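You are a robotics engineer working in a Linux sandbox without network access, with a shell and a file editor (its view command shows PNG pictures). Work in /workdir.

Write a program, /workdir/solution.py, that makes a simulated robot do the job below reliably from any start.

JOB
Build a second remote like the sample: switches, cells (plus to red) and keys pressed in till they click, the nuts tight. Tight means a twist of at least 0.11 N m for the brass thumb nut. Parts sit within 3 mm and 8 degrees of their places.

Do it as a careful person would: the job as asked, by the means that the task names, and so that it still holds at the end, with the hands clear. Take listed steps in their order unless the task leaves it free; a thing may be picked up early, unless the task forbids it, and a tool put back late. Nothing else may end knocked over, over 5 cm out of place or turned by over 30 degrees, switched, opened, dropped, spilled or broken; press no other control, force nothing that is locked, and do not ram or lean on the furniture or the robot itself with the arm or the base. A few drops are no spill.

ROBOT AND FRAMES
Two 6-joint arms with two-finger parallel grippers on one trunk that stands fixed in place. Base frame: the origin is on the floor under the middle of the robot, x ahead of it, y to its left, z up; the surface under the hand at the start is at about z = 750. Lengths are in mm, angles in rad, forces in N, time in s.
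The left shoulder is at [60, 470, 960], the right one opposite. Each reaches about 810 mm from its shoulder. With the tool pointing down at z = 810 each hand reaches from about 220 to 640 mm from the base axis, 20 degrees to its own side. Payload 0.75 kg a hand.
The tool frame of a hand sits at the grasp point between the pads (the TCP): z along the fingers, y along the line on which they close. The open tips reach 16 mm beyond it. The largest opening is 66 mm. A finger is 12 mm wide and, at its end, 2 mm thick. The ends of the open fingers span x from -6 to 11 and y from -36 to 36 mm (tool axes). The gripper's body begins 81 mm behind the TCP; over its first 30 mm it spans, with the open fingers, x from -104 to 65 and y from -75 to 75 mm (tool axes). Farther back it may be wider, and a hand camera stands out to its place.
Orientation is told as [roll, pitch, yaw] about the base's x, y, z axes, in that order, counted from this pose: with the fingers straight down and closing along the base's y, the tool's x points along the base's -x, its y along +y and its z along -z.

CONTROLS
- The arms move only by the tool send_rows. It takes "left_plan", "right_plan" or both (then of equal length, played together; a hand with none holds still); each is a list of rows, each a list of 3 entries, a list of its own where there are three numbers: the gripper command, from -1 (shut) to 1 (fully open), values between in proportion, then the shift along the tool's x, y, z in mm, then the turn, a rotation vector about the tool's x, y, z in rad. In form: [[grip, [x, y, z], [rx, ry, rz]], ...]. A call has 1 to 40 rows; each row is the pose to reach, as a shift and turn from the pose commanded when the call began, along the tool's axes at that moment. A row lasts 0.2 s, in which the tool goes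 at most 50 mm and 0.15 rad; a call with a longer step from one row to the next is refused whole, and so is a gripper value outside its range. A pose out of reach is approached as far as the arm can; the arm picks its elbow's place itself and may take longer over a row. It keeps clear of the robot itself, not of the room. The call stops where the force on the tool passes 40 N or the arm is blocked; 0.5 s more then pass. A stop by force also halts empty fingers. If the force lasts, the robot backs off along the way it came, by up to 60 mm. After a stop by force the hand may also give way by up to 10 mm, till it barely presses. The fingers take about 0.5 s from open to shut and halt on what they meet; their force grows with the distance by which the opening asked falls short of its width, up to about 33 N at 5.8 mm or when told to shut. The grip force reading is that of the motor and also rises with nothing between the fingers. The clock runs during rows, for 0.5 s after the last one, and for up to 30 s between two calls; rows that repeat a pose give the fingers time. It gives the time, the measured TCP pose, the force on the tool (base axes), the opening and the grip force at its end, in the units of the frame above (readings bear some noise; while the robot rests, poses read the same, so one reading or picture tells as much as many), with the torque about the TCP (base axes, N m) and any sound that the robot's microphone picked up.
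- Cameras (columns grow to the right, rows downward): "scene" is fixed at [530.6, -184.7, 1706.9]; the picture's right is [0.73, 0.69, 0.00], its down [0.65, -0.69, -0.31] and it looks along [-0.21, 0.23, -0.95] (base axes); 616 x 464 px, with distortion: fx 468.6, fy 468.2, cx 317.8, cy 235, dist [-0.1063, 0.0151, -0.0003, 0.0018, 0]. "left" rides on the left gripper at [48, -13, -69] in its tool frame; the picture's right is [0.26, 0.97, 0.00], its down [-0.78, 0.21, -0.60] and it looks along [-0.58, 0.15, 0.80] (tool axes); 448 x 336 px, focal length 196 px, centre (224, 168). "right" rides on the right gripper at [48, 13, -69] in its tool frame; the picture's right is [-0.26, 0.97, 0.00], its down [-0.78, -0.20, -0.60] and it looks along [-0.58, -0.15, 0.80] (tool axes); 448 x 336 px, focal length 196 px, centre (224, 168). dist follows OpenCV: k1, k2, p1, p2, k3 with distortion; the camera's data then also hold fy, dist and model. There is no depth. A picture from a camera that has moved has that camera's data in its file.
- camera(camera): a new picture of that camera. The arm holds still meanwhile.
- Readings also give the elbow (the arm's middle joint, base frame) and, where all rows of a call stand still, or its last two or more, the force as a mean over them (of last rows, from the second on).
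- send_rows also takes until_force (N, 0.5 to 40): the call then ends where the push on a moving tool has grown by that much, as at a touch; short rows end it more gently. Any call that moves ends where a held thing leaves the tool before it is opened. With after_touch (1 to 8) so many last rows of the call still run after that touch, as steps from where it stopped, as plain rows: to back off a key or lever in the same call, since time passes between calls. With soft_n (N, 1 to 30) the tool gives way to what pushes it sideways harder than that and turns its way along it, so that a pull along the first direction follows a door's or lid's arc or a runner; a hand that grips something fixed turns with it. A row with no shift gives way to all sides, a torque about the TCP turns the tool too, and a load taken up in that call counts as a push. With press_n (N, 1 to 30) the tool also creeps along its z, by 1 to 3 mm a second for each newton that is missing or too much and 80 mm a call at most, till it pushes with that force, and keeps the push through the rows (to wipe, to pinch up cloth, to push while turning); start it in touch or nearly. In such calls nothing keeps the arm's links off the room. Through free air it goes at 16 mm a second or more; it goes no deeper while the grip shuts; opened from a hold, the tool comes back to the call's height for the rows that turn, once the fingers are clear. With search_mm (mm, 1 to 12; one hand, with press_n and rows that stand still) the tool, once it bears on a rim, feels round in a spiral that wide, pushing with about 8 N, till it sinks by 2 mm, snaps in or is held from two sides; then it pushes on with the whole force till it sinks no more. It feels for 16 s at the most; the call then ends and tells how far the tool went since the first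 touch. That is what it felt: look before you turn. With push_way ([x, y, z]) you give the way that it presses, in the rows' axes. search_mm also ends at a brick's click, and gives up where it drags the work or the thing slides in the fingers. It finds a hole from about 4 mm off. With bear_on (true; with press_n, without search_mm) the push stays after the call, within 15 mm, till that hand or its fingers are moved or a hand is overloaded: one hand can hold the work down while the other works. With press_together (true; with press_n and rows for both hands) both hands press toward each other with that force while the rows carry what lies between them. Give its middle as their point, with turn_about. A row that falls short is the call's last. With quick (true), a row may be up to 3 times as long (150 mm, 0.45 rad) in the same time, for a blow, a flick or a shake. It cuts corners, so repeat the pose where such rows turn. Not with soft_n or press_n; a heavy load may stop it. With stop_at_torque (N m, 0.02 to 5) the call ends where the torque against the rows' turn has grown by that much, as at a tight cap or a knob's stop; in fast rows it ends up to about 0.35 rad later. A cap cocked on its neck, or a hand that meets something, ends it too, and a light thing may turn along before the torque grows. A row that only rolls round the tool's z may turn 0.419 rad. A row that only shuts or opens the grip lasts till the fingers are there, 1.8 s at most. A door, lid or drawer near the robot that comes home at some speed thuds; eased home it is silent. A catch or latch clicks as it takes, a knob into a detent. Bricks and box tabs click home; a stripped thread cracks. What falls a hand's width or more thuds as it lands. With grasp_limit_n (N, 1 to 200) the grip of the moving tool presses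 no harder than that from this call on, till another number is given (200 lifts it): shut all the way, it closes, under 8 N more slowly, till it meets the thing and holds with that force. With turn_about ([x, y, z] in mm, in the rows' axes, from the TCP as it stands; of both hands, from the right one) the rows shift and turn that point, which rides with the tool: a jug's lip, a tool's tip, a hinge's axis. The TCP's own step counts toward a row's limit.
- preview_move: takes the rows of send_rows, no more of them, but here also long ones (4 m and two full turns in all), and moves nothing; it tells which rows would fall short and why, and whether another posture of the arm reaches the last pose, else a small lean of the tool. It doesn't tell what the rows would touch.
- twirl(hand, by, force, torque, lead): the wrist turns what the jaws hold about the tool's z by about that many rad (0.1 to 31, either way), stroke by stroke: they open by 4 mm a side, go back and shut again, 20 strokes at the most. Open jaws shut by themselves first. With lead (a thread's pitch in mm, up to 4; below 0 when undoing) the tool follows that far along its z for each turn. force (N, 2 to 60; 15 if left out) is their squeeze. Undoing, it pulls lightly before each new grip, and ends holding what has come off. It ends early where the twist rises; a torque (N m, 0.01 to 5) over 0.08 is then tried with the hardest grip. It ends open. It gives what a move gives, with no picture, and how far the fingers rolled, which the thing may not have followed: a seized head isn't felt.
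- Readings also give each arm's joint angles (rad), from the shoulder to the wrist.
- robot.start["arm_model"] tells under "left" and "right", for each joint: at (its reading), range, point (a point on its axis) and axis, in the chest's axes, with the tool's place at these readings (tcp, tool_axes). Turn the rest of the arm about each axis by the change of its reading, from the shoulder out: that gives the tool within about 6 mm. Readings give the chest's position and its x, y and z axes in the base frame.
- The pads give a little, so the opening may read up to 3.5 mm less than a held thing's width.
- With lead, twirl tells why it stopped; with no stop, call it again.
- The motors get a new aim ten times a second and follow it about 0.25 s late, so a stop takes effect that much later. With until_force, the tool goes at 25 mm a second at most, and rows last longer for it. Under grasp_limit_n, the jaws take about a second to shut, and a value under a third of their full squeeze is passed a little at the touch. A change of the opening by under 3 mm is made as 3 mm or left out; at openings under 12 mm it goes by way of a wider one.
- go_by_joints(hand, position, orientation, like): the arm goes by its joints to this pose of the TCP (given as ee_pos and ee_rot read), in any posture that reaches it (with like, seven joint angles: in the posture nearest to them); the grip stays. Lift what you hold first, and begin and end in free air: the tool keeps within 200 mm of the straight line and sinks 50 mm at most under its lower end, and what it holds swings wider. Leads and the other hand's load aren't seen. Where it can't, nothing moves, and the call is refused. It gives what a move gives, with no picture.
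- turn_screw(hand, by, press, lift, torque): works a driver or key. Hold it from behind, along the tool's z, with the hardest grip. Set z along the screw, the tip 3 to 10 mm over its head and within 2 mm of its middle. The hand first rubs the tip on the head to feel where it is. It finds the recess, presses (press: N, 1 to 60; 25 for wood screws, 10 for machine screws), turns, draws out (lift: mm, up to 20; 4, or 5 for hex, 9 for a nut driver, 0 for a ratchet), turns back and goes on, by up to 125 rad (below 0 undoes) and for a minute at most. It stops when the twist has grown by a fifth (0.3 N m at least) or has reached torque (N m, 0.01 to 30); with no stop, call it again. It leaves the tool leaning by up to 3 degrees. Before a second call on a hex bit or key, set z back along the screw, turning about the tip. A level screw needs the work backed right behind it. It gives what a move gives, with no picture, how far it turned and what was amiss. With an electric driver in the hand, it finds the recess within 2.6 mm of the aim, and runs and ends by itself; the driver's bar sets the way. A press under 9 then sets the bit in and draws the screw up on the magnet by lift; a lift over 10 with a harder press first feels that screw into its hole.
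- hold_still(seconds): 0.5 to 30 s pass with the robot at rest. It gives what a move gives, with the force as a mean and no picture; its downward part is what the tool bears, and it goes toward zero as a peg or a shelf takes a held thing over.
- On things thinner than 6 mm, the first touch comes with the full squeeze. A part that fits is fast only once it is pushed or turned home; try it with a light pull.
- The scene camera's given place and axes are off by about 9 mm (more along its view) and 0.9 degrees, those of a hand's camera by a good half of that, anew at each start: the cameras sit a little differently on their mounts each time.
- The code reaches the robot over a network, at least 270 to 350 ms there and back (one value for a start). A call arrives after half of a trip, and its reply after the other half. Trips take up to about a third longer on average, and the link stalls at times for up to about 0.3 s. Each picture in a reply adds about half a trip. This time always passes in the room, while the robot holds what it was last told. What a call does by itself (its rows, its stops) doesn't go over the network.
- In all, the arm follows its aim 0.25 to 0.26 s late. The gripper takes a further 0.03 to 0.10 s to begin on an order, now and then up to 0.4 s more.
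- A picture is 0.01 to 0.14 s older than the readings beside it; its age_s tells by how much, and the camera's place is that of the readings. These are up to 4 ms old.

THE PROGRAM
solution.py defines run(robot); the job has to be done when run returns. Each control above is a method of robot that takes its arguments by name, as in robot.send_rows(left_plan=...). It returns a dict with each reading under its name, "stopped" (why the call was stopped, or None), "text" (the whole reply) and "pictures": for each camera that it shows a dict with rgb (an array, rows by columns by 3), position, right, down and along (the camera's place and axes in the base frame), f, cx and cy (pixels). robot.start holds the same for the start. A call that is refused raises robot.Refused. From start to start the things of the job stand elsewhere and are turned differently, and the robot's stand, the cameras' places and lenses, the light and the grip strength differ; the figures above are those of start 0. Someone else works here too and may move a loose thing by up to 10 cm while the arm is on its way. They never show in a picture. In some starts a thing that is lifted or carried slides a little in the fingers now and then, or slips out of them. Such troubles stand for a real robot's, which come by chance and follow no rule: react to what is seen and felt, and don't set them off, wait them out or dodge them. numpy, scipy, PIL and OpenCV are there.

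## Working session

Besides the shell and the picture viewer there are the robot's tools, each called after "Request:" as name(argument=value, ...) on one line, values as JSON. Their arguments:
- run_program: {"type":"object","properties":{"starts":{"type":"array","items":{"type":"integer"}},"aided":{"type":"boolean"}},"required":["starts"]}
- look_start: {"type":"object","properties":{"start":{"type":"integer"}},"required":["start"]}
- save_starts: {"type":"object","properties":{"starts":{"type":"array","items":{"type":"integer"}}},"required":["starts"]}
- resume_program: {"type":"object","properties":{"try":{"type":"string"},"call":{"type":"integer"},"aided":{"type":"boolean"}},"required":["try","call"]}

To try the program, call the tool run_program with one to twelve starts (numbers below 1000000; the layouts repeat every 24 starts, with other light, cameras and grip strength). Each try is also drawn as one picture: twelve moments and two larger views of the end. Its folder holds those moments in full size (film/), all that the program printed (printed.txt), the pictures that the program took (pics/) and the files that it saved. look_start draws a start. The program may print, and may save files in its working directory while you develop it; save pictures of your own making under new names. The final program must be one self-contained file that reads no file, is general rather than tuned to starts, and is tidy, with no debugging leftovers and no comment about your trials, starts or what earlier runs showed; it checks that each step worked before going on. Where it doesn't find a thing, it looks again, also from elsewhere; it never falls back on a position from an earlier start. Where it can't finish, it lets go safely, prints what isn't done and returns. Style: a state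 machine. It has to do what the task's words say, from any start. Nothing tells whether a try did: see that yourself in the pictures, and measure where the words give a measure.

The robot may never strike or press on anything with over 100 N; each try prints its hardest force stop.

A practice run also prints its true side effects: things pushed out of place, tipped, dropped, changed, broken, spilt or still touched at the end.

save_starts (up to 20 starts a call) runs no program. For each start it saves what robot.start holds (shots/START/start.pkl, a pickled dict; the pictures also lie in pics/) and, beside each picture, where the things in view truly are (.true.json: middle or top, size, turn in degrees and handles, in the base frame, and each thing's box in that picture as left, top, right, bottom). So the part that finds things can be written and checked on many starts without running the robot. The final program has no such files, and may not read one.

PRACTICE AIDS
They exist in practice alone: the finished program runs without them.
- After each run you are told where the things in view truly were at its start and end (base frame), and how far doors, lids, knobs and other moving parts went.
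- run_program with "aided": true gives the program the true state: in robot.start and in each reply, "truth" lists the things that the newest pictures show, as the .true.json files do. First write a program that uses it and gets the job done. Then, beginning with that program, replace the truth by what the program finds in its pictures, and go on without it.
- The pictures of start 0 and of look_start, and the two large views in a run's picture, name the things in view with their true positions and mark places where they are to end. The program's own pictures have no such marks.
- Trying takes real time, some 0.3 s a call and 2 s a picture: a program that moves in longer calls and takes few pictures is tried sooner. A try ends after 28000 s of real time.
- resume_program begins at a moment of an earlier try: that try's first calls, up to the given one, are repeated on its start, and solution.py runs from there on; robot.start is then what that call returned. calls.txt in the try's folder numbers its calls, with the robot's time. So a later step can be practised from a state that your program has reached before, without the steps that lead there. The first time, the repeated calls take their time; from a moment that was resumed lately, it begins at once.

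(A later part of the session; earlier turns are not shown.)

```bash
cd /workdir && cat src/10_base.py src/20_arm.py
```

```text
"""Builds a second remote like the sample.

Lengths are in mm, angles in rad and forces in N. Poses are 4 x 4 matrices in the frame of the
project board: the origin is the middle of its top, y runs along it and z points up. A step is a
small change of a pose: a shift, then a turn about the pose's own origin, both in board axes.
"""
import itertools
from collections import Counter

import cv2
import numpy as np
from scipy.linalg import block_diag
from scipy.spatial import ConvexHull
from scipy.spatial.transform import Rotation


# ---------------------------------------------------------------------------- geometry

X, Y, Z = np.eye(3)


class Setback(Exception):
    """A step did not work."""


def unit(vector):
    return vector / (np.linalg.norm(vector, axis=-1, keepdims=True) + 1e-12)


def spin(vector):
    """The rotation matrices of rotation vectors."""
    vector = np.array(vector, float)
    return Rotation.from_rotvec(vector.reshape(-1, 3)).as_matrix().reshape(vector.shape + (3,))


def spin_of(axes):
    return Rotation.from_matrix(axes).as_rotvec()


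def frame(position=(0, 0, 0), axes=np.eye(3)):
    position, axes = np.asarray(position, float), np.asarray(axes, float)
    pose = np.zeros(np.broadcast_shapes(position.shape[:-1], axes.shape[:-2]) + (4, 4))
    pose[..., :3, :3], pose[..., :3, 3], pose[..., 3, 3] = axes, position, 1
    return pose


def inverse(pose):
    axes = np.swapaxes(pose[..., :3, :3], -1, -2)
    return frame(-(axes @ pose[..., :3, 3:])[..., 0], axes)


def carry(pose, points):
    """Points given in the pose's own frame, seen from outside."""
    return np.asarray(points, float) @ np.swapaxes(pose[..., :3, :3], -1, -2) + pose[..., None, :3, 3]


def shifted(pose, shift):
    return frame(pose[..., :3, 3] + shift, pose[..., :3, :3])


def stepped(pose, step):
    return frame(pose[:3, 3] + step[:3], spin(step[3:]) @ pose[:3, :3])


def step_between(start, end):
    return np.r_[end[:3, 3] - start[:3, 3], spin_of(end[:3, :3] @ start[:3, :3].T)]


def spread(shift, turn):
    """The covariance of a step with these standard deviations."""
    return np.diag(np.r_[np.ones(3) * shift, np.ones(3) * turn] ** 2)


def box(x, y, z):
    return np.array(list(itertools.product(x, y, z)), float)


def drum(radius, low, high, sides=20):
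    """The corners of a round piece about the z axis."""
    angles = np.arange(sides) * 2 * np.pi / sides
    return np.array([(radius * np.cos(a), radius * np.sin(a), z) for z in (low, high) for a in angles])


def robust_solve(slopes, offsets, weights, prior, prior_step, scales):
    """The step that best explains the offsets (px), ignoring strays, and its covariance."""
    known = np.linalg.inv(prior)
    step = np.zeros(len(prior))
    for scale in scales:
        trust = weights / (1 + ((offsets - slopes @ step) / scale) ** 2) ** 2 / np.maximum(scale, .6) ** 2
        covariance = np.linalg.inv(slopes.T @ (slopes * trust[:, None]) + known)
        step = covariance @ (slopes.T @ (trust * offsets) + known @ prior_step)
    return step, covariance


# ---------------------------------------------------------------------------- the arms

POINT_DOWN = np.diag([-1., 1., -1.])
JOINT_LOW = np.array([-1.6, -1.2, .45, -2.0, .35, -2.9])
JOINT_HIGH = np.array([2.0, 1.17, 2.9, 2.0, 2.1, 2.9])
UPPER_ARM, FOREARM, HAND = np.array([59.55, 0, 300]), 300., 200.
TIP = np.array([4.8, 0, 16])                    # middle of the finger tips, in the tool frame
WIDEST = 66.
STIFFNESS = np.array([43, 265, 227, 100, 100, 30]) * 1000.     # of the joints, in N mm per rad


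def shoulder(side):
    return np.array([60., 470. * side, 960.])


def chain(side, joints):
    """The joints' points and axes and the tool's pose, in the base frame."""
    turns = spin(np.array([-side * Z, Y, Y, -side * Z, Y, -side * Z]) * joints[:, None])
    links = list(itertools.accumulate(turns, np.matmul))
    elbow = shoulder(side) + links[1] @ UPPER_ARM
    wrist = elbow + FOREARM * links[2][:, 2]
    points = np.array([shoulder(side)] * 2 + [elbow] + [wrist] * 3)
    axes = np.array([-side * Z, links[1][:, 1], links[2][:, 1],
                     -side * links[3][:, 2], links[4][:, 1], -side * links[5][:, 2]])
    return points, axes, frame(wrist + HAND * links[5][:, 2], links[5])


def jacobian(side, joints):
    points, axes, tool = chain(side, joints)
    return np.vstack([np.cross(axes, tool[:3, 3] - points).T, axes.T])


def joints_at(side, tool):
    """The joint angles for tool poses in the base frame; a stretched elbow where out of reach."""
    wrist = tool[..., :3, 3] - HAND * tool[..., :3, 2] - shoulder(side)
    upper, crook = np.linalg.norm(UPPER_ARM), np.arctan2(UPPER_ARM[0], UPPER_ARM[2])
    bend = np.arccos(np.clip(((wrist ** 2).sum(-1) - upper ** 2 - FOREARM ** 2) / (2 * upper * FOREARM), -1, 1))
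    heading = np.arctan2(wrist[..., 1], wrist[..., 0])
    lean = (np.arctan2(np.hypot(wrist[..., 0], wrist[..., 1]), wrist[..., 2]) - crook
            - np.arctan2(FOREARM * np.sin(bend), upper + FOREARM * np.cos(bend)))
    rest = spin(-(lean + bend + crook)[..., None] * Y) @ spin(-heading[..., None] * Z) @ tool[..., :3, :3]
    return np.stack([-side * heading, lean, bend + crook,
                     -side * np.arctan2(rest[..., 1, 2], rest[..., 0, 2]),
                     np.arccos(np.clip(rest[..., 2, 2], -1, 1)),
                     -side * np.arctan2(rest[..., 2, 1], -rest[..., 2, 0])], -1)


def friction_band(side, joints):
    """Where each joint rests from its command: the middle and half the width of that band."""
    lever = -jacobian(side, joints)[2] / 500
    middle = np.array([0, 26.2 * lever[1], 6.2, 15.9 * lever[3], 13.5 * lever[4], -1])
    half = np.array([3., 6.5 + 14.5 * lever[1], 7.5, 2., 4., 2.5])
    return middle / 1000, half / 1000


class Calibration:
    """A Kalman filter for where the tool truly is on the board, given the joints as read.

    Its state: the board's place and turn in the base frame (4), each joint's offset, sag and
    gain (18), and a remainder that holds only near the posture of the last picture (6).
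    """
    REMAINDER = spread(.7, .003)

    def __init__(self, side, board, doubt):
        self.side = side
        self.state = np.r_[board, np.zeros(24)]
        joint_doubt = np.r_[[.02] * 3, [.05] * 3, [.01] * 6, [.005] * 6]
        self.covariance = np.diag(np.r_[doubt, joint_doubt, np.sqrt(np.diag(self.REMAINDER))] ** 2)
        self.posture = np.full(6, 9.)

    @property
    def board(self):
        return frame(self.state[:3], spin(self.state[3] * Z))

    def terms(self, joints):
        points, axes, tool = chain(self.side, joints)
        lever = np.cross(axes, points - tool[:3, 3] + 110 * tool[:3, 2])[:, 2] / 300
        return np.hstack([np.eye(6), np.diag(lever), np.diag(joints - [.7, 0, 1.7, 0, 1.2, 0])])

    def nearness(self, joints):
        return np.exp(-((joints - self.posture) ** 2).sum() / .3)

    def tool(self, joints):
        true_joints = joints + self.terms(joints) @ self.state[4:22]
        pose = inverse(self.board) @ chain(self.side, true_joints)[2]
        return stepped(pose, self.nearness(joints) * self.state[22:])

    def rough_joints(self, tool):
        return joints_at(self.side, self.board @ tool) - self.state[4:10]

    def joints(self, tool):
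        aim = joints = self.rough_joints(tool)
        for _ in range(3):
            miss = aim - self.rough_joints(self.tool(joints))
            joints = joints + (miss + np.pi) % (2 * np.pi) - np.pi
        return joints

    def expect(self, joints):
        """The tool's pose and its covariance, before a picture is taken."""
        near = self.nearness(joints)
        fade = np.r_[np.ones(22), np.full(6, near)]
        self.state *= fade
        self.covariance *= np.outer(fade, fade)
        self.covariance[22:, 22:] += (1 - near ** 2) * self.REMAINDER + spread(.2, .001)
        self.posture = joints
        tool = self.tool(joints)
        to_board = np.kron(np.eye(2), self.board[:3, :3].T)
        self.slopes = np.c_[-to_board[:, :3], -np.r_[np.cross(Z, tool[:3, 3]), Z],
                            to_board @ jacobian(self.side, joints) @ self.terms(joints), np.eye(6)]
        return tool, self.slopes @ self.covariance @ self.slopes.T

    def learn(self, step, covariance):
        """Takes in what the picture made of the expected pose."""
        expected = self.slopes @ self.covariance @ self.slopes.T
        gain = self.covariance @ self.slopes.T @ np.linalg.inv(expected)
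        self.state += gain @ step
        self.covariance -= gain @ (expected - covariance) @ gain.T


class Arm:
    """Moves one arm, allowing for the sag and the friction of its joints."""

    def __init__(self, robot, name):
        self.robot, self.name = robot, name
        self.side = 1 if name == "left" else -1
        self.calibration = None
        self.grip = WIDEST
        self.heard = ""
        self.take_in(robot.start)
        self.reset_command()
        along = unit(np.array([-.577, .153 * self.side, .802]))
        down = unit(np.cross(along, [.258 * self.side, .966, 0]))
        self.mount = frame([47.8, -12.7 * self.side, -69.6], np.c_[np.cross(down, along), down, along])

    def take_in(self, reply):
        self.reply = reply
        self.heard += str(reply.get("heard", ""))
        axes = Rotation.from_euler("xyz", reply[self.name + "_ee_rot"]).as_matrix() @ POINT_DOWN
        self.joints = joints_at(self.side, frame(reply[self.name + "_ee_pos"], axes))
        self.opening = reply[self.name + "_grip_width"]
        self.force = np.array(reply.get(self.name + "_mean force", reply[self.name + "_ft_force"]))

    @property
    def tool(self):
        return self.calibration.tool(self.joints)

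    def send(self, commands, grips=None, **options):
        """Plays joint commands, one a row, with more rows put in where a step is too long."""
        poses, openings = [], []
        for joints, grip in zip(commands, np.broadcast_to(self.grip if grips is None else grips, len(commands))):
            last = poses[-1] if poses else self.command
            step = step_between(last, chain(self.side, joints)[2])
            only_rolls = np.linalg.norm(np.r_[step[:3], np.cross(step[3:], last[:3, 2])]) < 1e-6
            count = 1 + int(max(np.linalg.norm(step[:3]) / 49, np.linalg.norm(step[3:]) / (.41 if only_rolls else .148)))
            poses += [stepped(last, step * (k + 1) / count) for k in range(count)]
            openings += [grip] * count
        for first in range(0, len(poses), 40):
            relative = inverse(self.command) @ np.array(poses[first:first + 40])
            rows = [[float(2 * grip / WIDEST - 1), pose[:3, 3].tolist(), spin_of(pose[:3, :3]).tolist()]
                    for pose, grip in zip(relative, openings[first:])]
            self.take_in(self.robot.send_rows(**{self.name + "_plan": rows}, **options))
            self.command, self.grip = poses[first + len(rows) - 1], openings[first + len(rows) - 1]
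            if self.reply["stopped"]:
                self.reset_command()
                if "now the measured one" in self.reply["stopped"]:
                    self.command = chain(self.side, self.joints)[2]
                raise Setback(f"the {self.name} arm was {self.reply['stopped']}")
            if "out of reach" in self.reply["text"]:
                self.reset_command()

    def reset_command(self, share=1.):
        """Shifts the pose believed to be commanded toward the one that the joints' rest points to."""
        resting = chain(self.side, self.joints - friction_band(self.side, self.joints)[0])[2]
        self.command = resting if share == 1 else stepped(self.command, share * step_between(self.command, resting))
        self.trust = 1 if share == 1 else self.trust + 1

    def follow(self, path, grip=None):
        """Draws the joints along a path through free air."""
        self.send(self.leading(path), grip)
        self.reset_command(max(1 / (self.trust + .5), .25))

    def leading(self, path):
        """The commands that draw the joints along a path and then leave them at rest there."""
        commands, lead = [], np.zeros(6)
        for before, joints in zip([self.joints] + list(path), path):
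            middle, half = friction_band(self.side, joints)
            lead = np.clip(lead + (joints - before) / .0015, -1, 1)
            commands.append(joints - middle + lead * half)
        return commands + [commands[-1]] * 2 + [path[-1] - middle]

    def line(self, start, goal, pace):
        step = step_between(start, goal)
        count = 1 + int(max(np.linalg.norm(step[:3]) / pace, np.linalg.norm(step[3:]) / .1))
        return [self.calibration.joints(stepped(start, step * (k + 1) / count)) for k in range(count)]

    def move(self, goal, pace=10., grip=None):
        """Goes straight to a pose, pace mm a row."""
        self.follow(self.line(self.tool, goal, pace), grip)

    def miss(self, goal):
        """How far the finger tips are from where they would be at the goal."""
        return carry(goal, [TIP])[0] - carry(self.tool, [TIP])[0]

    def settle(self, goal, tolerance=(.5, .5, 1.), tries=4):
        for _ in range(tries):
            if (np.abs(self.miss(goal)) < tolerance).all():
                break
            self.move(goal)

    def set_grip(self, opening, rows=1, **options):
        self.send([joints_at(self.side, self.command)] * rows, opening, **options)

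    def lower(self, goal, pace=2.):
        """Goes straight to a pose; what is in the way is pressed lightly, as the joints are soft."""
        self.send(self.leading(self.line(self.tool, goal, pace))[:-1])

    def tip_slopes(self):
        """The finger tips' step for a turn of each joint."""
        slopes = np.kron(np.eye(2), self.calibration.board[:3, :3].T) @ jacobian(self.side, self.joints)
        slopes[:3] += np.cross(slopes[3:].T, self.tool[:3, :3] @ TIP).T
        return slopes

    def pressing(self, force):
        """The command with which the tips press straight down where they are."""
        middle, half = friction_band(self.side, self.joints)
        levers = -self.tip_slopes()[2]
        return self.joints - middle + levers * force / STIFFNESS + .7 * half * np.clip(levers * force / 300, -1, 1)

    def press(self, force):
        self.send([self.pressing(force)] * 2)

    def relax(self):
        """Takes all push off the joints."""
        self.send([self.pressing(0)])

    def roll(self, goal, pace, force=0., **options):
        """Turns the wrist alone to an angle, pace rad a row, while the tips press with this force."""
        start = self.pressing(force)
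        self.send(np.linspace(start, np.r_[start[:5], goal], 2 + int(abs(goal - start[5]) / pace)), **options)
```

```bash
cd /workdir && cat src/30_view.py src/40_board.py
```

```text
# ---------------------------------------------------------------------------- pictures

# A finger is made of two convex pieces; y counts outward from half the opening.
FINGER = [np.array([(10.8, 0, 16), (-1.2, 0, 16), (8.8, 2.2, 16), (-1.2, 2.2, 16), (20.3, 5.5, -38.7),
                    (20.3, 24.6, -38.7), (-25, 7, -54), (-25, 26, -54)]),
          np.array([(x, y, z) for x, z in [(20.3, -38.7), (25.3, -44), (27.7, -48.5), (27.2, -52), (25, -55.3),
                                           (19.5, -64), (-25, -54), (-25, -81)] for y in (1.6 - .1 * z, 28)])]
# The straight stretches of its outline: from, to, and a point inside the finger.
FINGER_EDGES = np.array([[(8.9, 3.0, 14), (14.8, 14.5, -14), (5, 3, 0)],
                         [(8.4, 0, 16.1), (1.2, 0, 16), (5, 3, 0)],
                         [(-2.2, .3, 13), (-18, 4.8, -32), (5, 3, 0)]])


def on_finger(points, side, opening):
    return (points + Y * opening / 2) * [1, side, 1]


def blurred(image, width):
    return cv2.GaussianBlur(image, (0, 0), width)


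def specks(image):
    return blurred(image, .9) - blurred(image, 3.)


def picture_pose(picture):
    axes = np.c_[picture["right"], picture["down"], picture["along"]]
    return frame(picture["position"], Rotation.from_matrix(axes).as_matrix())


class View:
    """A picture, with the pose of its camera."""

    def __init__(self, picture, pose):
        self.rgb = picture["rgb"].astype(np.float32)
        self.focal = np.array([picture["f"], picture.get("fy", picture["f"])])
        self.centre = np.array([picture["cx"], picture["cy"]])
        self.lens = picture.get("dist")
        self.pose = pose
        self.free = np.ones(self.rgb.shape[:2], np.uint8)
        self.white = np.full(3, np.percentile(self.rgb, 85), np.float32)
        self.layers = {}

    @property
    def position(self):
        return self.pose[:3, 3]

    def project(self, points):
        local = (points - self.position) @ self.pose[:3, :3]
        flat = local[..., :2] / np.maximum(local[..., 2:], 1.)
        if self.lens is not None:
            square = np.minimum((flat ** 2).sum(-1, keepdims=True), 1.5)
            flat = flat * (1 + self.lens[0] * square + self.lens[1] * square ** 2)
        return flat * self.focal + self.centre

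    def ground(self, pixels, height):
        """Where the rays through these pixels meet a level plane."""
        rays = np.c_[(pixels - self.centre) / self.focal, np.ones(len(pixels))] @ self.pose[:3, :3].T
        return self.position + rays * (height - self.position[2]) / np.minimum(rays[:, 2:], -1e-3)

    def slopes(self, points, normals, pivot):
        """By how many px the points move along their normals for a step about the pivot."""
        local = (points - self.position) @ self.pose[:3, :3]
        across = np.c_[normals, -(normals * local[:, :2]).sum(1) / local[:, 2]] / local[:, 2:]
        shift = self.focal[0] * across @ self.pose[:3, :3].T
        return np.c_[shift, np.cross(points - pivot, shift)]

    def sample(self, image, pixels, border=cv2.BORDER_REPLICATE):
        if not pixels.size:
            return np.zeros(pixels.shape[:-1] + image.shape[2:], image.dtype)
        flat = np.clip(pixels.reshape(-1, 2) - .5, -9, 9999).astype(np.float32)
        rows = np.resize(flat, (len(flat) // 1024 + 1, min(1024, len(flat)), 2))
        values = cv2.remap(image, rows, None, cv2.INTER_LINEAR, borderMode=border)
        return values.reshape((-1,) + image.shape[2:])[:len(flat)].reshape(pixels.shape[:-1] + image.shape[2:])

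    def shows(self, pixels):
        return self.sample(self.free, pixels, cv2.BORDER_CONSTANT) > 0

    def cover(self, corners, margin=3):
        """Marks the pixels behind a convex piece as hidden."""
        hull = np.int32(cv2.convexHull(np.float32(np.clip(self.project(corners), -4000, 4000))))
        cv2.fillConvexPoly(self.free, hull, 0)
        cv2.polylines(self.free, [hull], True, 0, 2 * margin)

    def layer(self, name):
        """A picture in which things of one kind stand out; a clear edge is a step of about 1."""
        if name not in self.layers:
            red, green, blue = np.moveaxis(self.rgb / self.white, -1, 0)
            grey = (red + green + blue) / 3
            self.layers[name] = {
                "light": lambda: 1.5 * np.minimum(blue, 1.1),
                "shade": lambda: np.log(grey + .05),
                "dark": lambda: -1.8 * np.sqrt(grey + .01),
                "pale green": lambda: 4 * (green - blue) / (grey + .2),
                "not green": lambda: 4 * (blue - green) / (grey + .2),
                "green": lambda: 2.5 * (green - red) / (grey + .3),
                "red": lambda: 1.5 * (red - green) / (grey + .3),
                "blue": lambda: 3 * (blue - green) / (grey + .3),
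                "yellow": lambda: 1.5 * (red - blue) / (grey + .3),
                "rivet": lambda: 4 * specks(self.layer("shade")) * np.clip(5 * (.7 - blurred(grey, 3)), 0, 1),
                "button": lambda: 6 * specks(self.layer("red")),
            }[name]()
        return self.layers[name]

    def gradient(self, name, blur):
        """The layer's slopes as step heights, with none along the board's rim and the fingers."""
        if (name, blur) not in self.layers:
            image = blurred(self.layer(name), blur) * np.float32(2.5 * np.hypot(blur, .9))
            keep = cv2.erode(self.free, np.ones((3, 3)))
            if name == "dark":
                keep = keep & ~self.rim(int(2 * blur + 3))
            self.layers[name, blur] = np.dstack(np.gradient(image)[::-1]) * keep[..., None]
        return self.layers[name, blur]

    def rim(self, width):
        """The pixels on the board's rim."""
        drawn = np.zeros_like(self.free)
        for side in np.split(RIM_POINTS, np.flatnonzero(np.diff(RIM_NORMALS, axis=0).any(1)) + 1):
            ahead = side[(side - self.position) @ self.pose[:3, 2] > 30]
            cv2.polylines(drawn, [np.int32(8 * self.project(ahead) - 4)], False, 1, width, shift=3)
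        return drawn

    def profiles(self, layer, pixels, normals, reach, length=1.5):
        """The layer across edges, in half-pixel steps to 4 px beyond the reach."""
        across = np.arange(-2 * reach - 8, 2 * reach + 9) / 2
        along = np.multiply.outer(np.ones(len(pixels)) * length, [-1, -.5, 0, .5, 1])
        tangents = normals[:, ::-1] * [1, -1]
        places = (pixels[:, None, None] + across[:, None] * normals[:, None, None]
                  + along[:, :, None, None] * tangents[:, None, None])
        values = self.sample(self.layer(layer), places).mean(1)
        values = cv2.GaussianBlur(values, (5, 1), .8) if len(values) else values
        return lambda shift: values[:, 8 + shift:values.shape[1] - 8 + shift]

    def peaks(self, response, pixels, normals, reach):
        """The offset (px) and the height of the best peak of each response within its reach."""
        middle = response.shape[1] // 2
        across = (np.arange(response.shape[1]) - middle) / 2
        score = response * np.exp(-.5 * (across / np.reshape(reach, (-1, 1))) ** 2)
        crest = (response[:, 1:-1] >= response[:, :-2]) & (response[:, 1:-1] > response[:, 2:])
        crest &= np.abs(across[1:-1]) <= np.reshape(reach, (-1, 1))
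        best, rows = np.argmax(score[:, 1:-1] * crest, 1), np.arange(len(response))
        before, top, after = (response[rows, best + k] for k in range(3))
        offsets = across[best + 1] + np.clip((after - before) / (4 * (2 * top - before - after) + 1e-9), -.25, .25)
        return offsets, top * crest[rows, best] * self.shows(pixels + offsets[:, None] * normals)

    def normals(self, points, tangents, outward):
        """The pixels of points on edges, the edges' normals there and their px per mm outward."""
        pixels = self.project(points)
        normals = unit(self.project(points + tangents) - pixels)[:, ::-1] * [1, -1]
        scale = ((self.project(points + outward) - pixels) * normals).sum(1)
        return pixels, normals * np.sign(scale)[:, None], np.abs(scale)

    def outline(self, corners, spacing=3.):
        """Points along the outline of a convex piece, and the outward normals in the picture."""
        pixels = self.project(corners)
        order = cv2.convexHull(np.float32(pixels), returnPoints=False)[:, 0]
        sides = pixels[np.roll(order, -1)] - pixels[order]
        lengths = np.minimum(np.linalg.norm(sides, axis=1), 900)
        ends = np.cumsum(lengths)
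        marks = np.arange(spacing / 2, ends[-1], spacing)
        side = np.searchsorted(ends, marks)
        share = 1 - (ends[side] - marks) / lengths[side]
        points = corners[order][side] + share[:, None] * (corners[np.roll(order, -1)] - corners[order])[side]
        return points, unit(sides)[side][:, ::-1] * [1, -1]


def fit_mount(mount, shots):
    """The camera's pose on the hand, from the fingers' outlines in pictures with their openings."""
    shares = np.linspace(0, 1, 14)[:, None, None]
    best_count, best_mount = 0, mount
    for first in [(0, 0, 0), (6, 0, 0), (-6, 0, 0), (0, 6, 0), (0, -6, 0), (0, 0, 6), (0, 0, -6)]:
        pose = shifted(mount, first)
        for reach in (24, 12, 6, 3, 2):
            found = []
            for (view, opening), side in itertools.product(shots, (-1, 1)):
                start, end, core = np.moveaxis(on_finger(FINGER_EDGES, side, opening), 1, 0)
                points = (start + shares * (end - start)).reshape(-1, 3)
                tangents, inward = np.tile(unit(end - start), (14, 1)), np.tile(core, (14, 1)) - points
                view.pose = pose
                pixels, normals, _ = view.normals(points, tangents, -unit(inward))
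                at = view.profiles("light", pixels, normals, reach)
                response = (at(2) - at(-2)) * (at(-6) < .6) * (np.abs(at(7) - at(5)) < .12)
                offsets, heights = view.peaks(response, pixels, normals, reach)
                found.append(np.c_[-view.slopes(points, normals, pose[:3, 3]), offsets, heights][heights > .2])
            found = np.vstack(found)
            weights = np.minimum(found[:, 7], .6) / len(shots)
            step, _ = robust_solve(found[:, :6], found[:, 6], weights, spread(5, .01), step_between(pose, mount),
                                   np.geomspace(reach, max(.4, reach / 5), 6))
            pose = stepped(pose, step)
        count = (np.abs(found[:, 6] - found[:, :6] @ step) < .5).sum()
        if count > best_count:
            best_count, best_mount = count, pose
    if best_count < 30 * len(shots):
        raise Setback("the fingers' outlines are not clear")
    return best_mount


# ---------------------------------------------------------------------------- the board and the case

BOARD = np.array([105.5, 420.])                 # half the board's width and length
SHEET = np.array([104.2, 418.7])                # the same for the light sheet on it
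TABLE = -9.                                     # the table's top
GRID_X = -83.8 + 19.72 * np.arange(10)
GRID_Y = np.array([-397.9, -378.3, -358.8, -338.7, -319.1, -298.5, -278.7, -259.1, -238.9, -219.4, -199.6,
                   -179.0, -159.4, -139.3, -119.8, -100.1, -79.4, -59.7, -40.0, -20.1, -.4, 20.3, 40.0, 59.5,
                   79.6, 99.3, 119.8, 139.8, 159.4, 179.4, 198.9, 218.6, 239.5, 259.2, 278.9, 298.6, 318.3,
                   339.3, 358.9, 378.3, 398.2])


def with_normals(*groups):
    return (np.vstack([points for points, _ in groups]),
            np.vstack([np.tile(normal, (len(points), 1)) for points, normal in groups]))


GRID_POINTS, GRID_NORMALS = with_normals((box(GRID_X, np.arange(-395, 400, 10), [0]), X),
                                         (box(np.arange(-90, 100, 10), GRID_Y, [0]), Y))
RIM_POINTS, RIM_NORMALS = with_normals(
    *[(box([side * SHEET[0]], np.linspace(-416, 416, 140), [0]), side * X) for side in (-1, 1)],
    *[(box(np.linspace(-102, 102, 52), [side * SHEET[1]], [0]), side * Y) for side in (-1, 1)])

# The case, in its own frame: the cell holders lie on its -x side, with their red ends toward -y.
CASE_BASE = box((-55, 55), (-91.9, 91.9), (3.4, 8))
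CASE_LABELS = [(box((-45, -33), (y - 2, y + 2), [23.3]), colour)
               for y, colour in [(62.6, "blue"), (5.25, "red"), (-5.25, "blue"), (-62.6, "red")]]
CASE_WALLS = [box((x - 1.85, x + 1.85), (y - 23, y + 23), (12.8, 15.4)) for x in (-48, -30) for y in (-34, 34)]
HOLDER_X, HOLDER_Y = -39., (34., -34.)
PLATE_X, POST_Y = 16., (77., -77.)
SOCKET_X, SOCKET_Y = (32.75, -.75), (51., 17., -17., -51.)
CASE_FLOOR, SOCKET_RIM, POST_TOP, STUD_TOP = 9.5, 15.4, 28.5, 44.5


class Case:
    """Where a case stands, and the covariance of its x, y and turn."""

    def __init__(self, pose):
        self.pose, self.doubt = pose, np.zeros((3, 3))
        self.unsettle(1)

    def unsettle(self, shift):
        """Allows for its having been pushed about that far."""
        self.doubt = self.doubt + np.diag([shift, shift, shift / 100]) ** 2


def oblong_pattern(half, cell):
    """Weights that favour a filled oblong with nothing like it round about."""
    inner = np.full(np.int32(half * 2 / cell) - 8, .15, np.float32)
    return np.pad(np.pad(inner, 4, constant_values=1), 4, constant_values=-1.3)


def locate_board(picture):
    """The board's middle and turn in the base frame, from the scene camera."""
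    view = View(picture, picture_pose(picture))
    red, green, blue = np.moveaxis(view.rgb + 10, -1, 0)
    pale = np.clip(blue / np.percentile(blue, 97), 0, 1) * np.clip(blue / red, 0, 1) ** 2
    cell, height, best = 4., 750 - TABLE, (-np.inf, None)
    across, along = np.meshgrid(np.arange(-450, 450, cell), np.arange(-900, 900, cell), indexing="ij")
    pattern = oblong_pattern(BOARD, cell)
    for turn in np.radians(np.arange(-20, 21)):
        board = frame([400, 120, height], spin(turn * Z))
        pixels = view.project(carry(board, np.stack([across, along, 0 * along], -1)))
        level = (view.sample(pale, pixels) - .45) * view.shows(pixels)
        _, score, _, (column, row) = cv2.minMaxLoc(cv2.filter2D(np.clip(level, -.2, .2), -1, pattern))
        if score > best[0]:
            middle = carry(board, [[across[row, column], along[row, column], 0]])[0]
            best = score, np.r_[middle, turn]
    if best[0] < 250:
        raise Setback("the scene camera does not show the board")
    return best[1]


def balance(view):
    """Takes the board's colour in this picture for white."""
    pixels = view.project(GRID_POINTS)
    colours = view.sample(view.rgb, pixels[view.shows(pixels)])
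    colours = colours[(colours[:, 2] > .8 * colours[:, :2].max(1)) & (colours[:, 2] > 70)]
    if len(colours) > 20:
        view.white = np.median(colours[colours[:, 2] >= np.percentile(colours[:, 2], 40)], 0)
        view.layers.clear()
    return len(colours) > 20


def board_marks(view, pivot, doubt):
    """Rows of slopes, offset and weight for the grid lines and the rim that a picture shows."""
    rows = []
    for points, outward, is_grid in ((GRID_POINTS, GRID_NORMALS, True), (RIM_POINTS, RIM_NORMALS, False)):
        seen = view.shows(view.project(points)) & ((points - view.position) @ view.pose[:3, 2] > 30)
        points, outward = points[seen], outward[seen]
        pixels, normals, scale = view.normals(points, np.cross(outward, Z), outward)
        slopes = -view.slopes(points, normals, pivot)
        reach = np.clip(3 * np.sqrt((slopes @ doubt * slopes).sum(1)), 2, 60)
        use = (scale > .45) & (reach < 9 * scale) if is_grid else scale > .25
        if not use.any():
            continue
        points, pixels, normals, slopes, reach = (a[use] for a in (points, pixels, normals, slopes, reach))
        length = 3 * np.linalg.norm(view.project(points + np.cross(outward[use], Z)) - pixels, axis=1)
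        at = view.profiles("shade" if is_grid else "light", pixels, normals, int(reach.max() + 1), length)
        if is_grid:
            dip = (at(-5) + at(5)) / 2 - at(0)
            response = dip / .02 * (np.abs(at(-5) - at(5)) < .05) * (at(0) > -.7) * (dip < .15)
        else:
            tint = view.profiles("yellow", pixels, normals, int(reach.max() + 1), length)(-7)
            response = (at(-2) - at(2)) / .35 * (at(-7) > .75) * (at(7) < .65 * at(-7)) * (np.abs(tint) < .12)
        offsets, heights = view.peaks(response, pixels, normals, reach)
        rows.append(np.c_[slopes, offsets, np.minimum(heights, 1.5) * (.5 if is_grid else .25)][heights > .3])
    return np.vstack(rows + [np.zeros((0, 8))])


def case_marks(view, case, pivot, margin):
    """The same for the case's outline, labels and holder walls, with the slopes for its own step."""
    rows = []
    pieces = [(CASE_BASE, "pale green", 3.)] + [(*label, 1.5) for label in CASE_LABELS]
    for corners, layer, spacing in pieces + [(wall, "not green", 4.) for wall in CASE_WALLS]:
        corners = carry(case, corners)
        if ((corners - view.position) @ view.pose[:3, 2]).min() < 15:
            continue
        points, normals = view.outline(corners, spacing)
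        pixels = view.project(points)
        use = view.shows(pixels) & (np.linalg.norm(points - view.position, axis=1) < 320)
        points, pixels, normals = points[use], pixels[use], normals[use]
        reach = np.clip(margin * view.focal[0] / ((points - view.position) @ view.pose[:3, 2]), 2, 36)
        at = view.profiles(layer, pixels, normals, int(reach.max(initial=0) + 1))
        offsets, heights = view.peaks(at(-2) - at(2), pixels, normals, reach)
        rows.append(np.c_[-view.slopes(points, normals, pivot), view.slopes(points, normals, case[:3, 3])[:, [0, 1, 5]],
                          offsets, .5 * np.minimum(heights, .6)][heights > .2])
    return np.vstack(rows + [np.zeros((0, 11))])


def place_camera(view, mount, tool, doubt, case, first):
    """Fits the tool's pose, and the case's place with it, to a picture.

    Returns the step from the expected tool pose and that of the case (x, y, turn) as one
    vector, its covariance, and how many marks agree on the board and on the case.
    """
    prior = block_diag(doubt, case.doubt if case else np.eye(3))
    total, covariance, agreeing = np.r_[first, 0, 0, 0], prior, (0, 0)
    for _ in range(8):
        pose = stepped(tool, total[:6])
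        view.pose = pose @ mount
        rows = np.insert(board_marks(view, pose[:3, 3], covariance[:6, :6]), [6] * 3, 0, 1)
        if case:
            margin = 2 * np.sqrt(np.diag(covariance)[[0, 1, 6, 7]].sum())
            rows = np.vstack([rows, case_marks(view, level_stepped(case.pose, total[6:]), pose[:3, 3], margin)])
        if len(rows) < 12:
            break
        widest = max(1.5 * np.percentile(np.abs(rows[:, 9]), 85), 1.)
        step, fitted = robust_solve(rows[:, :9], rows[:, 9], rows[:, 10], prior, -total,
                                    np.geomspace(widest, max(.4, widest / 8), 6))
        total = total + step
        fits, on_case = np.abs(rows[:, 9] - rows[:, :9] @ step) < .6, rows[:, 6:9].any(1)
        agreeing = (fits & ~on_case).sum(), (fits & on_case).sum()
        settled = np.abs(rows[:, :9] @ step).max() < .4
        covariance = 4 * fitted + (0 if settled else .12) * covariance
        if settled:
            break
    view.pose = stepped(tool, total[:6]) @ mount
    return total, np.linalg.inv(np.linalg.inv(covariance) + np.linalg.inv(prior)), agreeing


def level_stepped(pose, step):
    return stepped(pose, np.r_[step[:2], 0, 0, 0, step[2]])
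```

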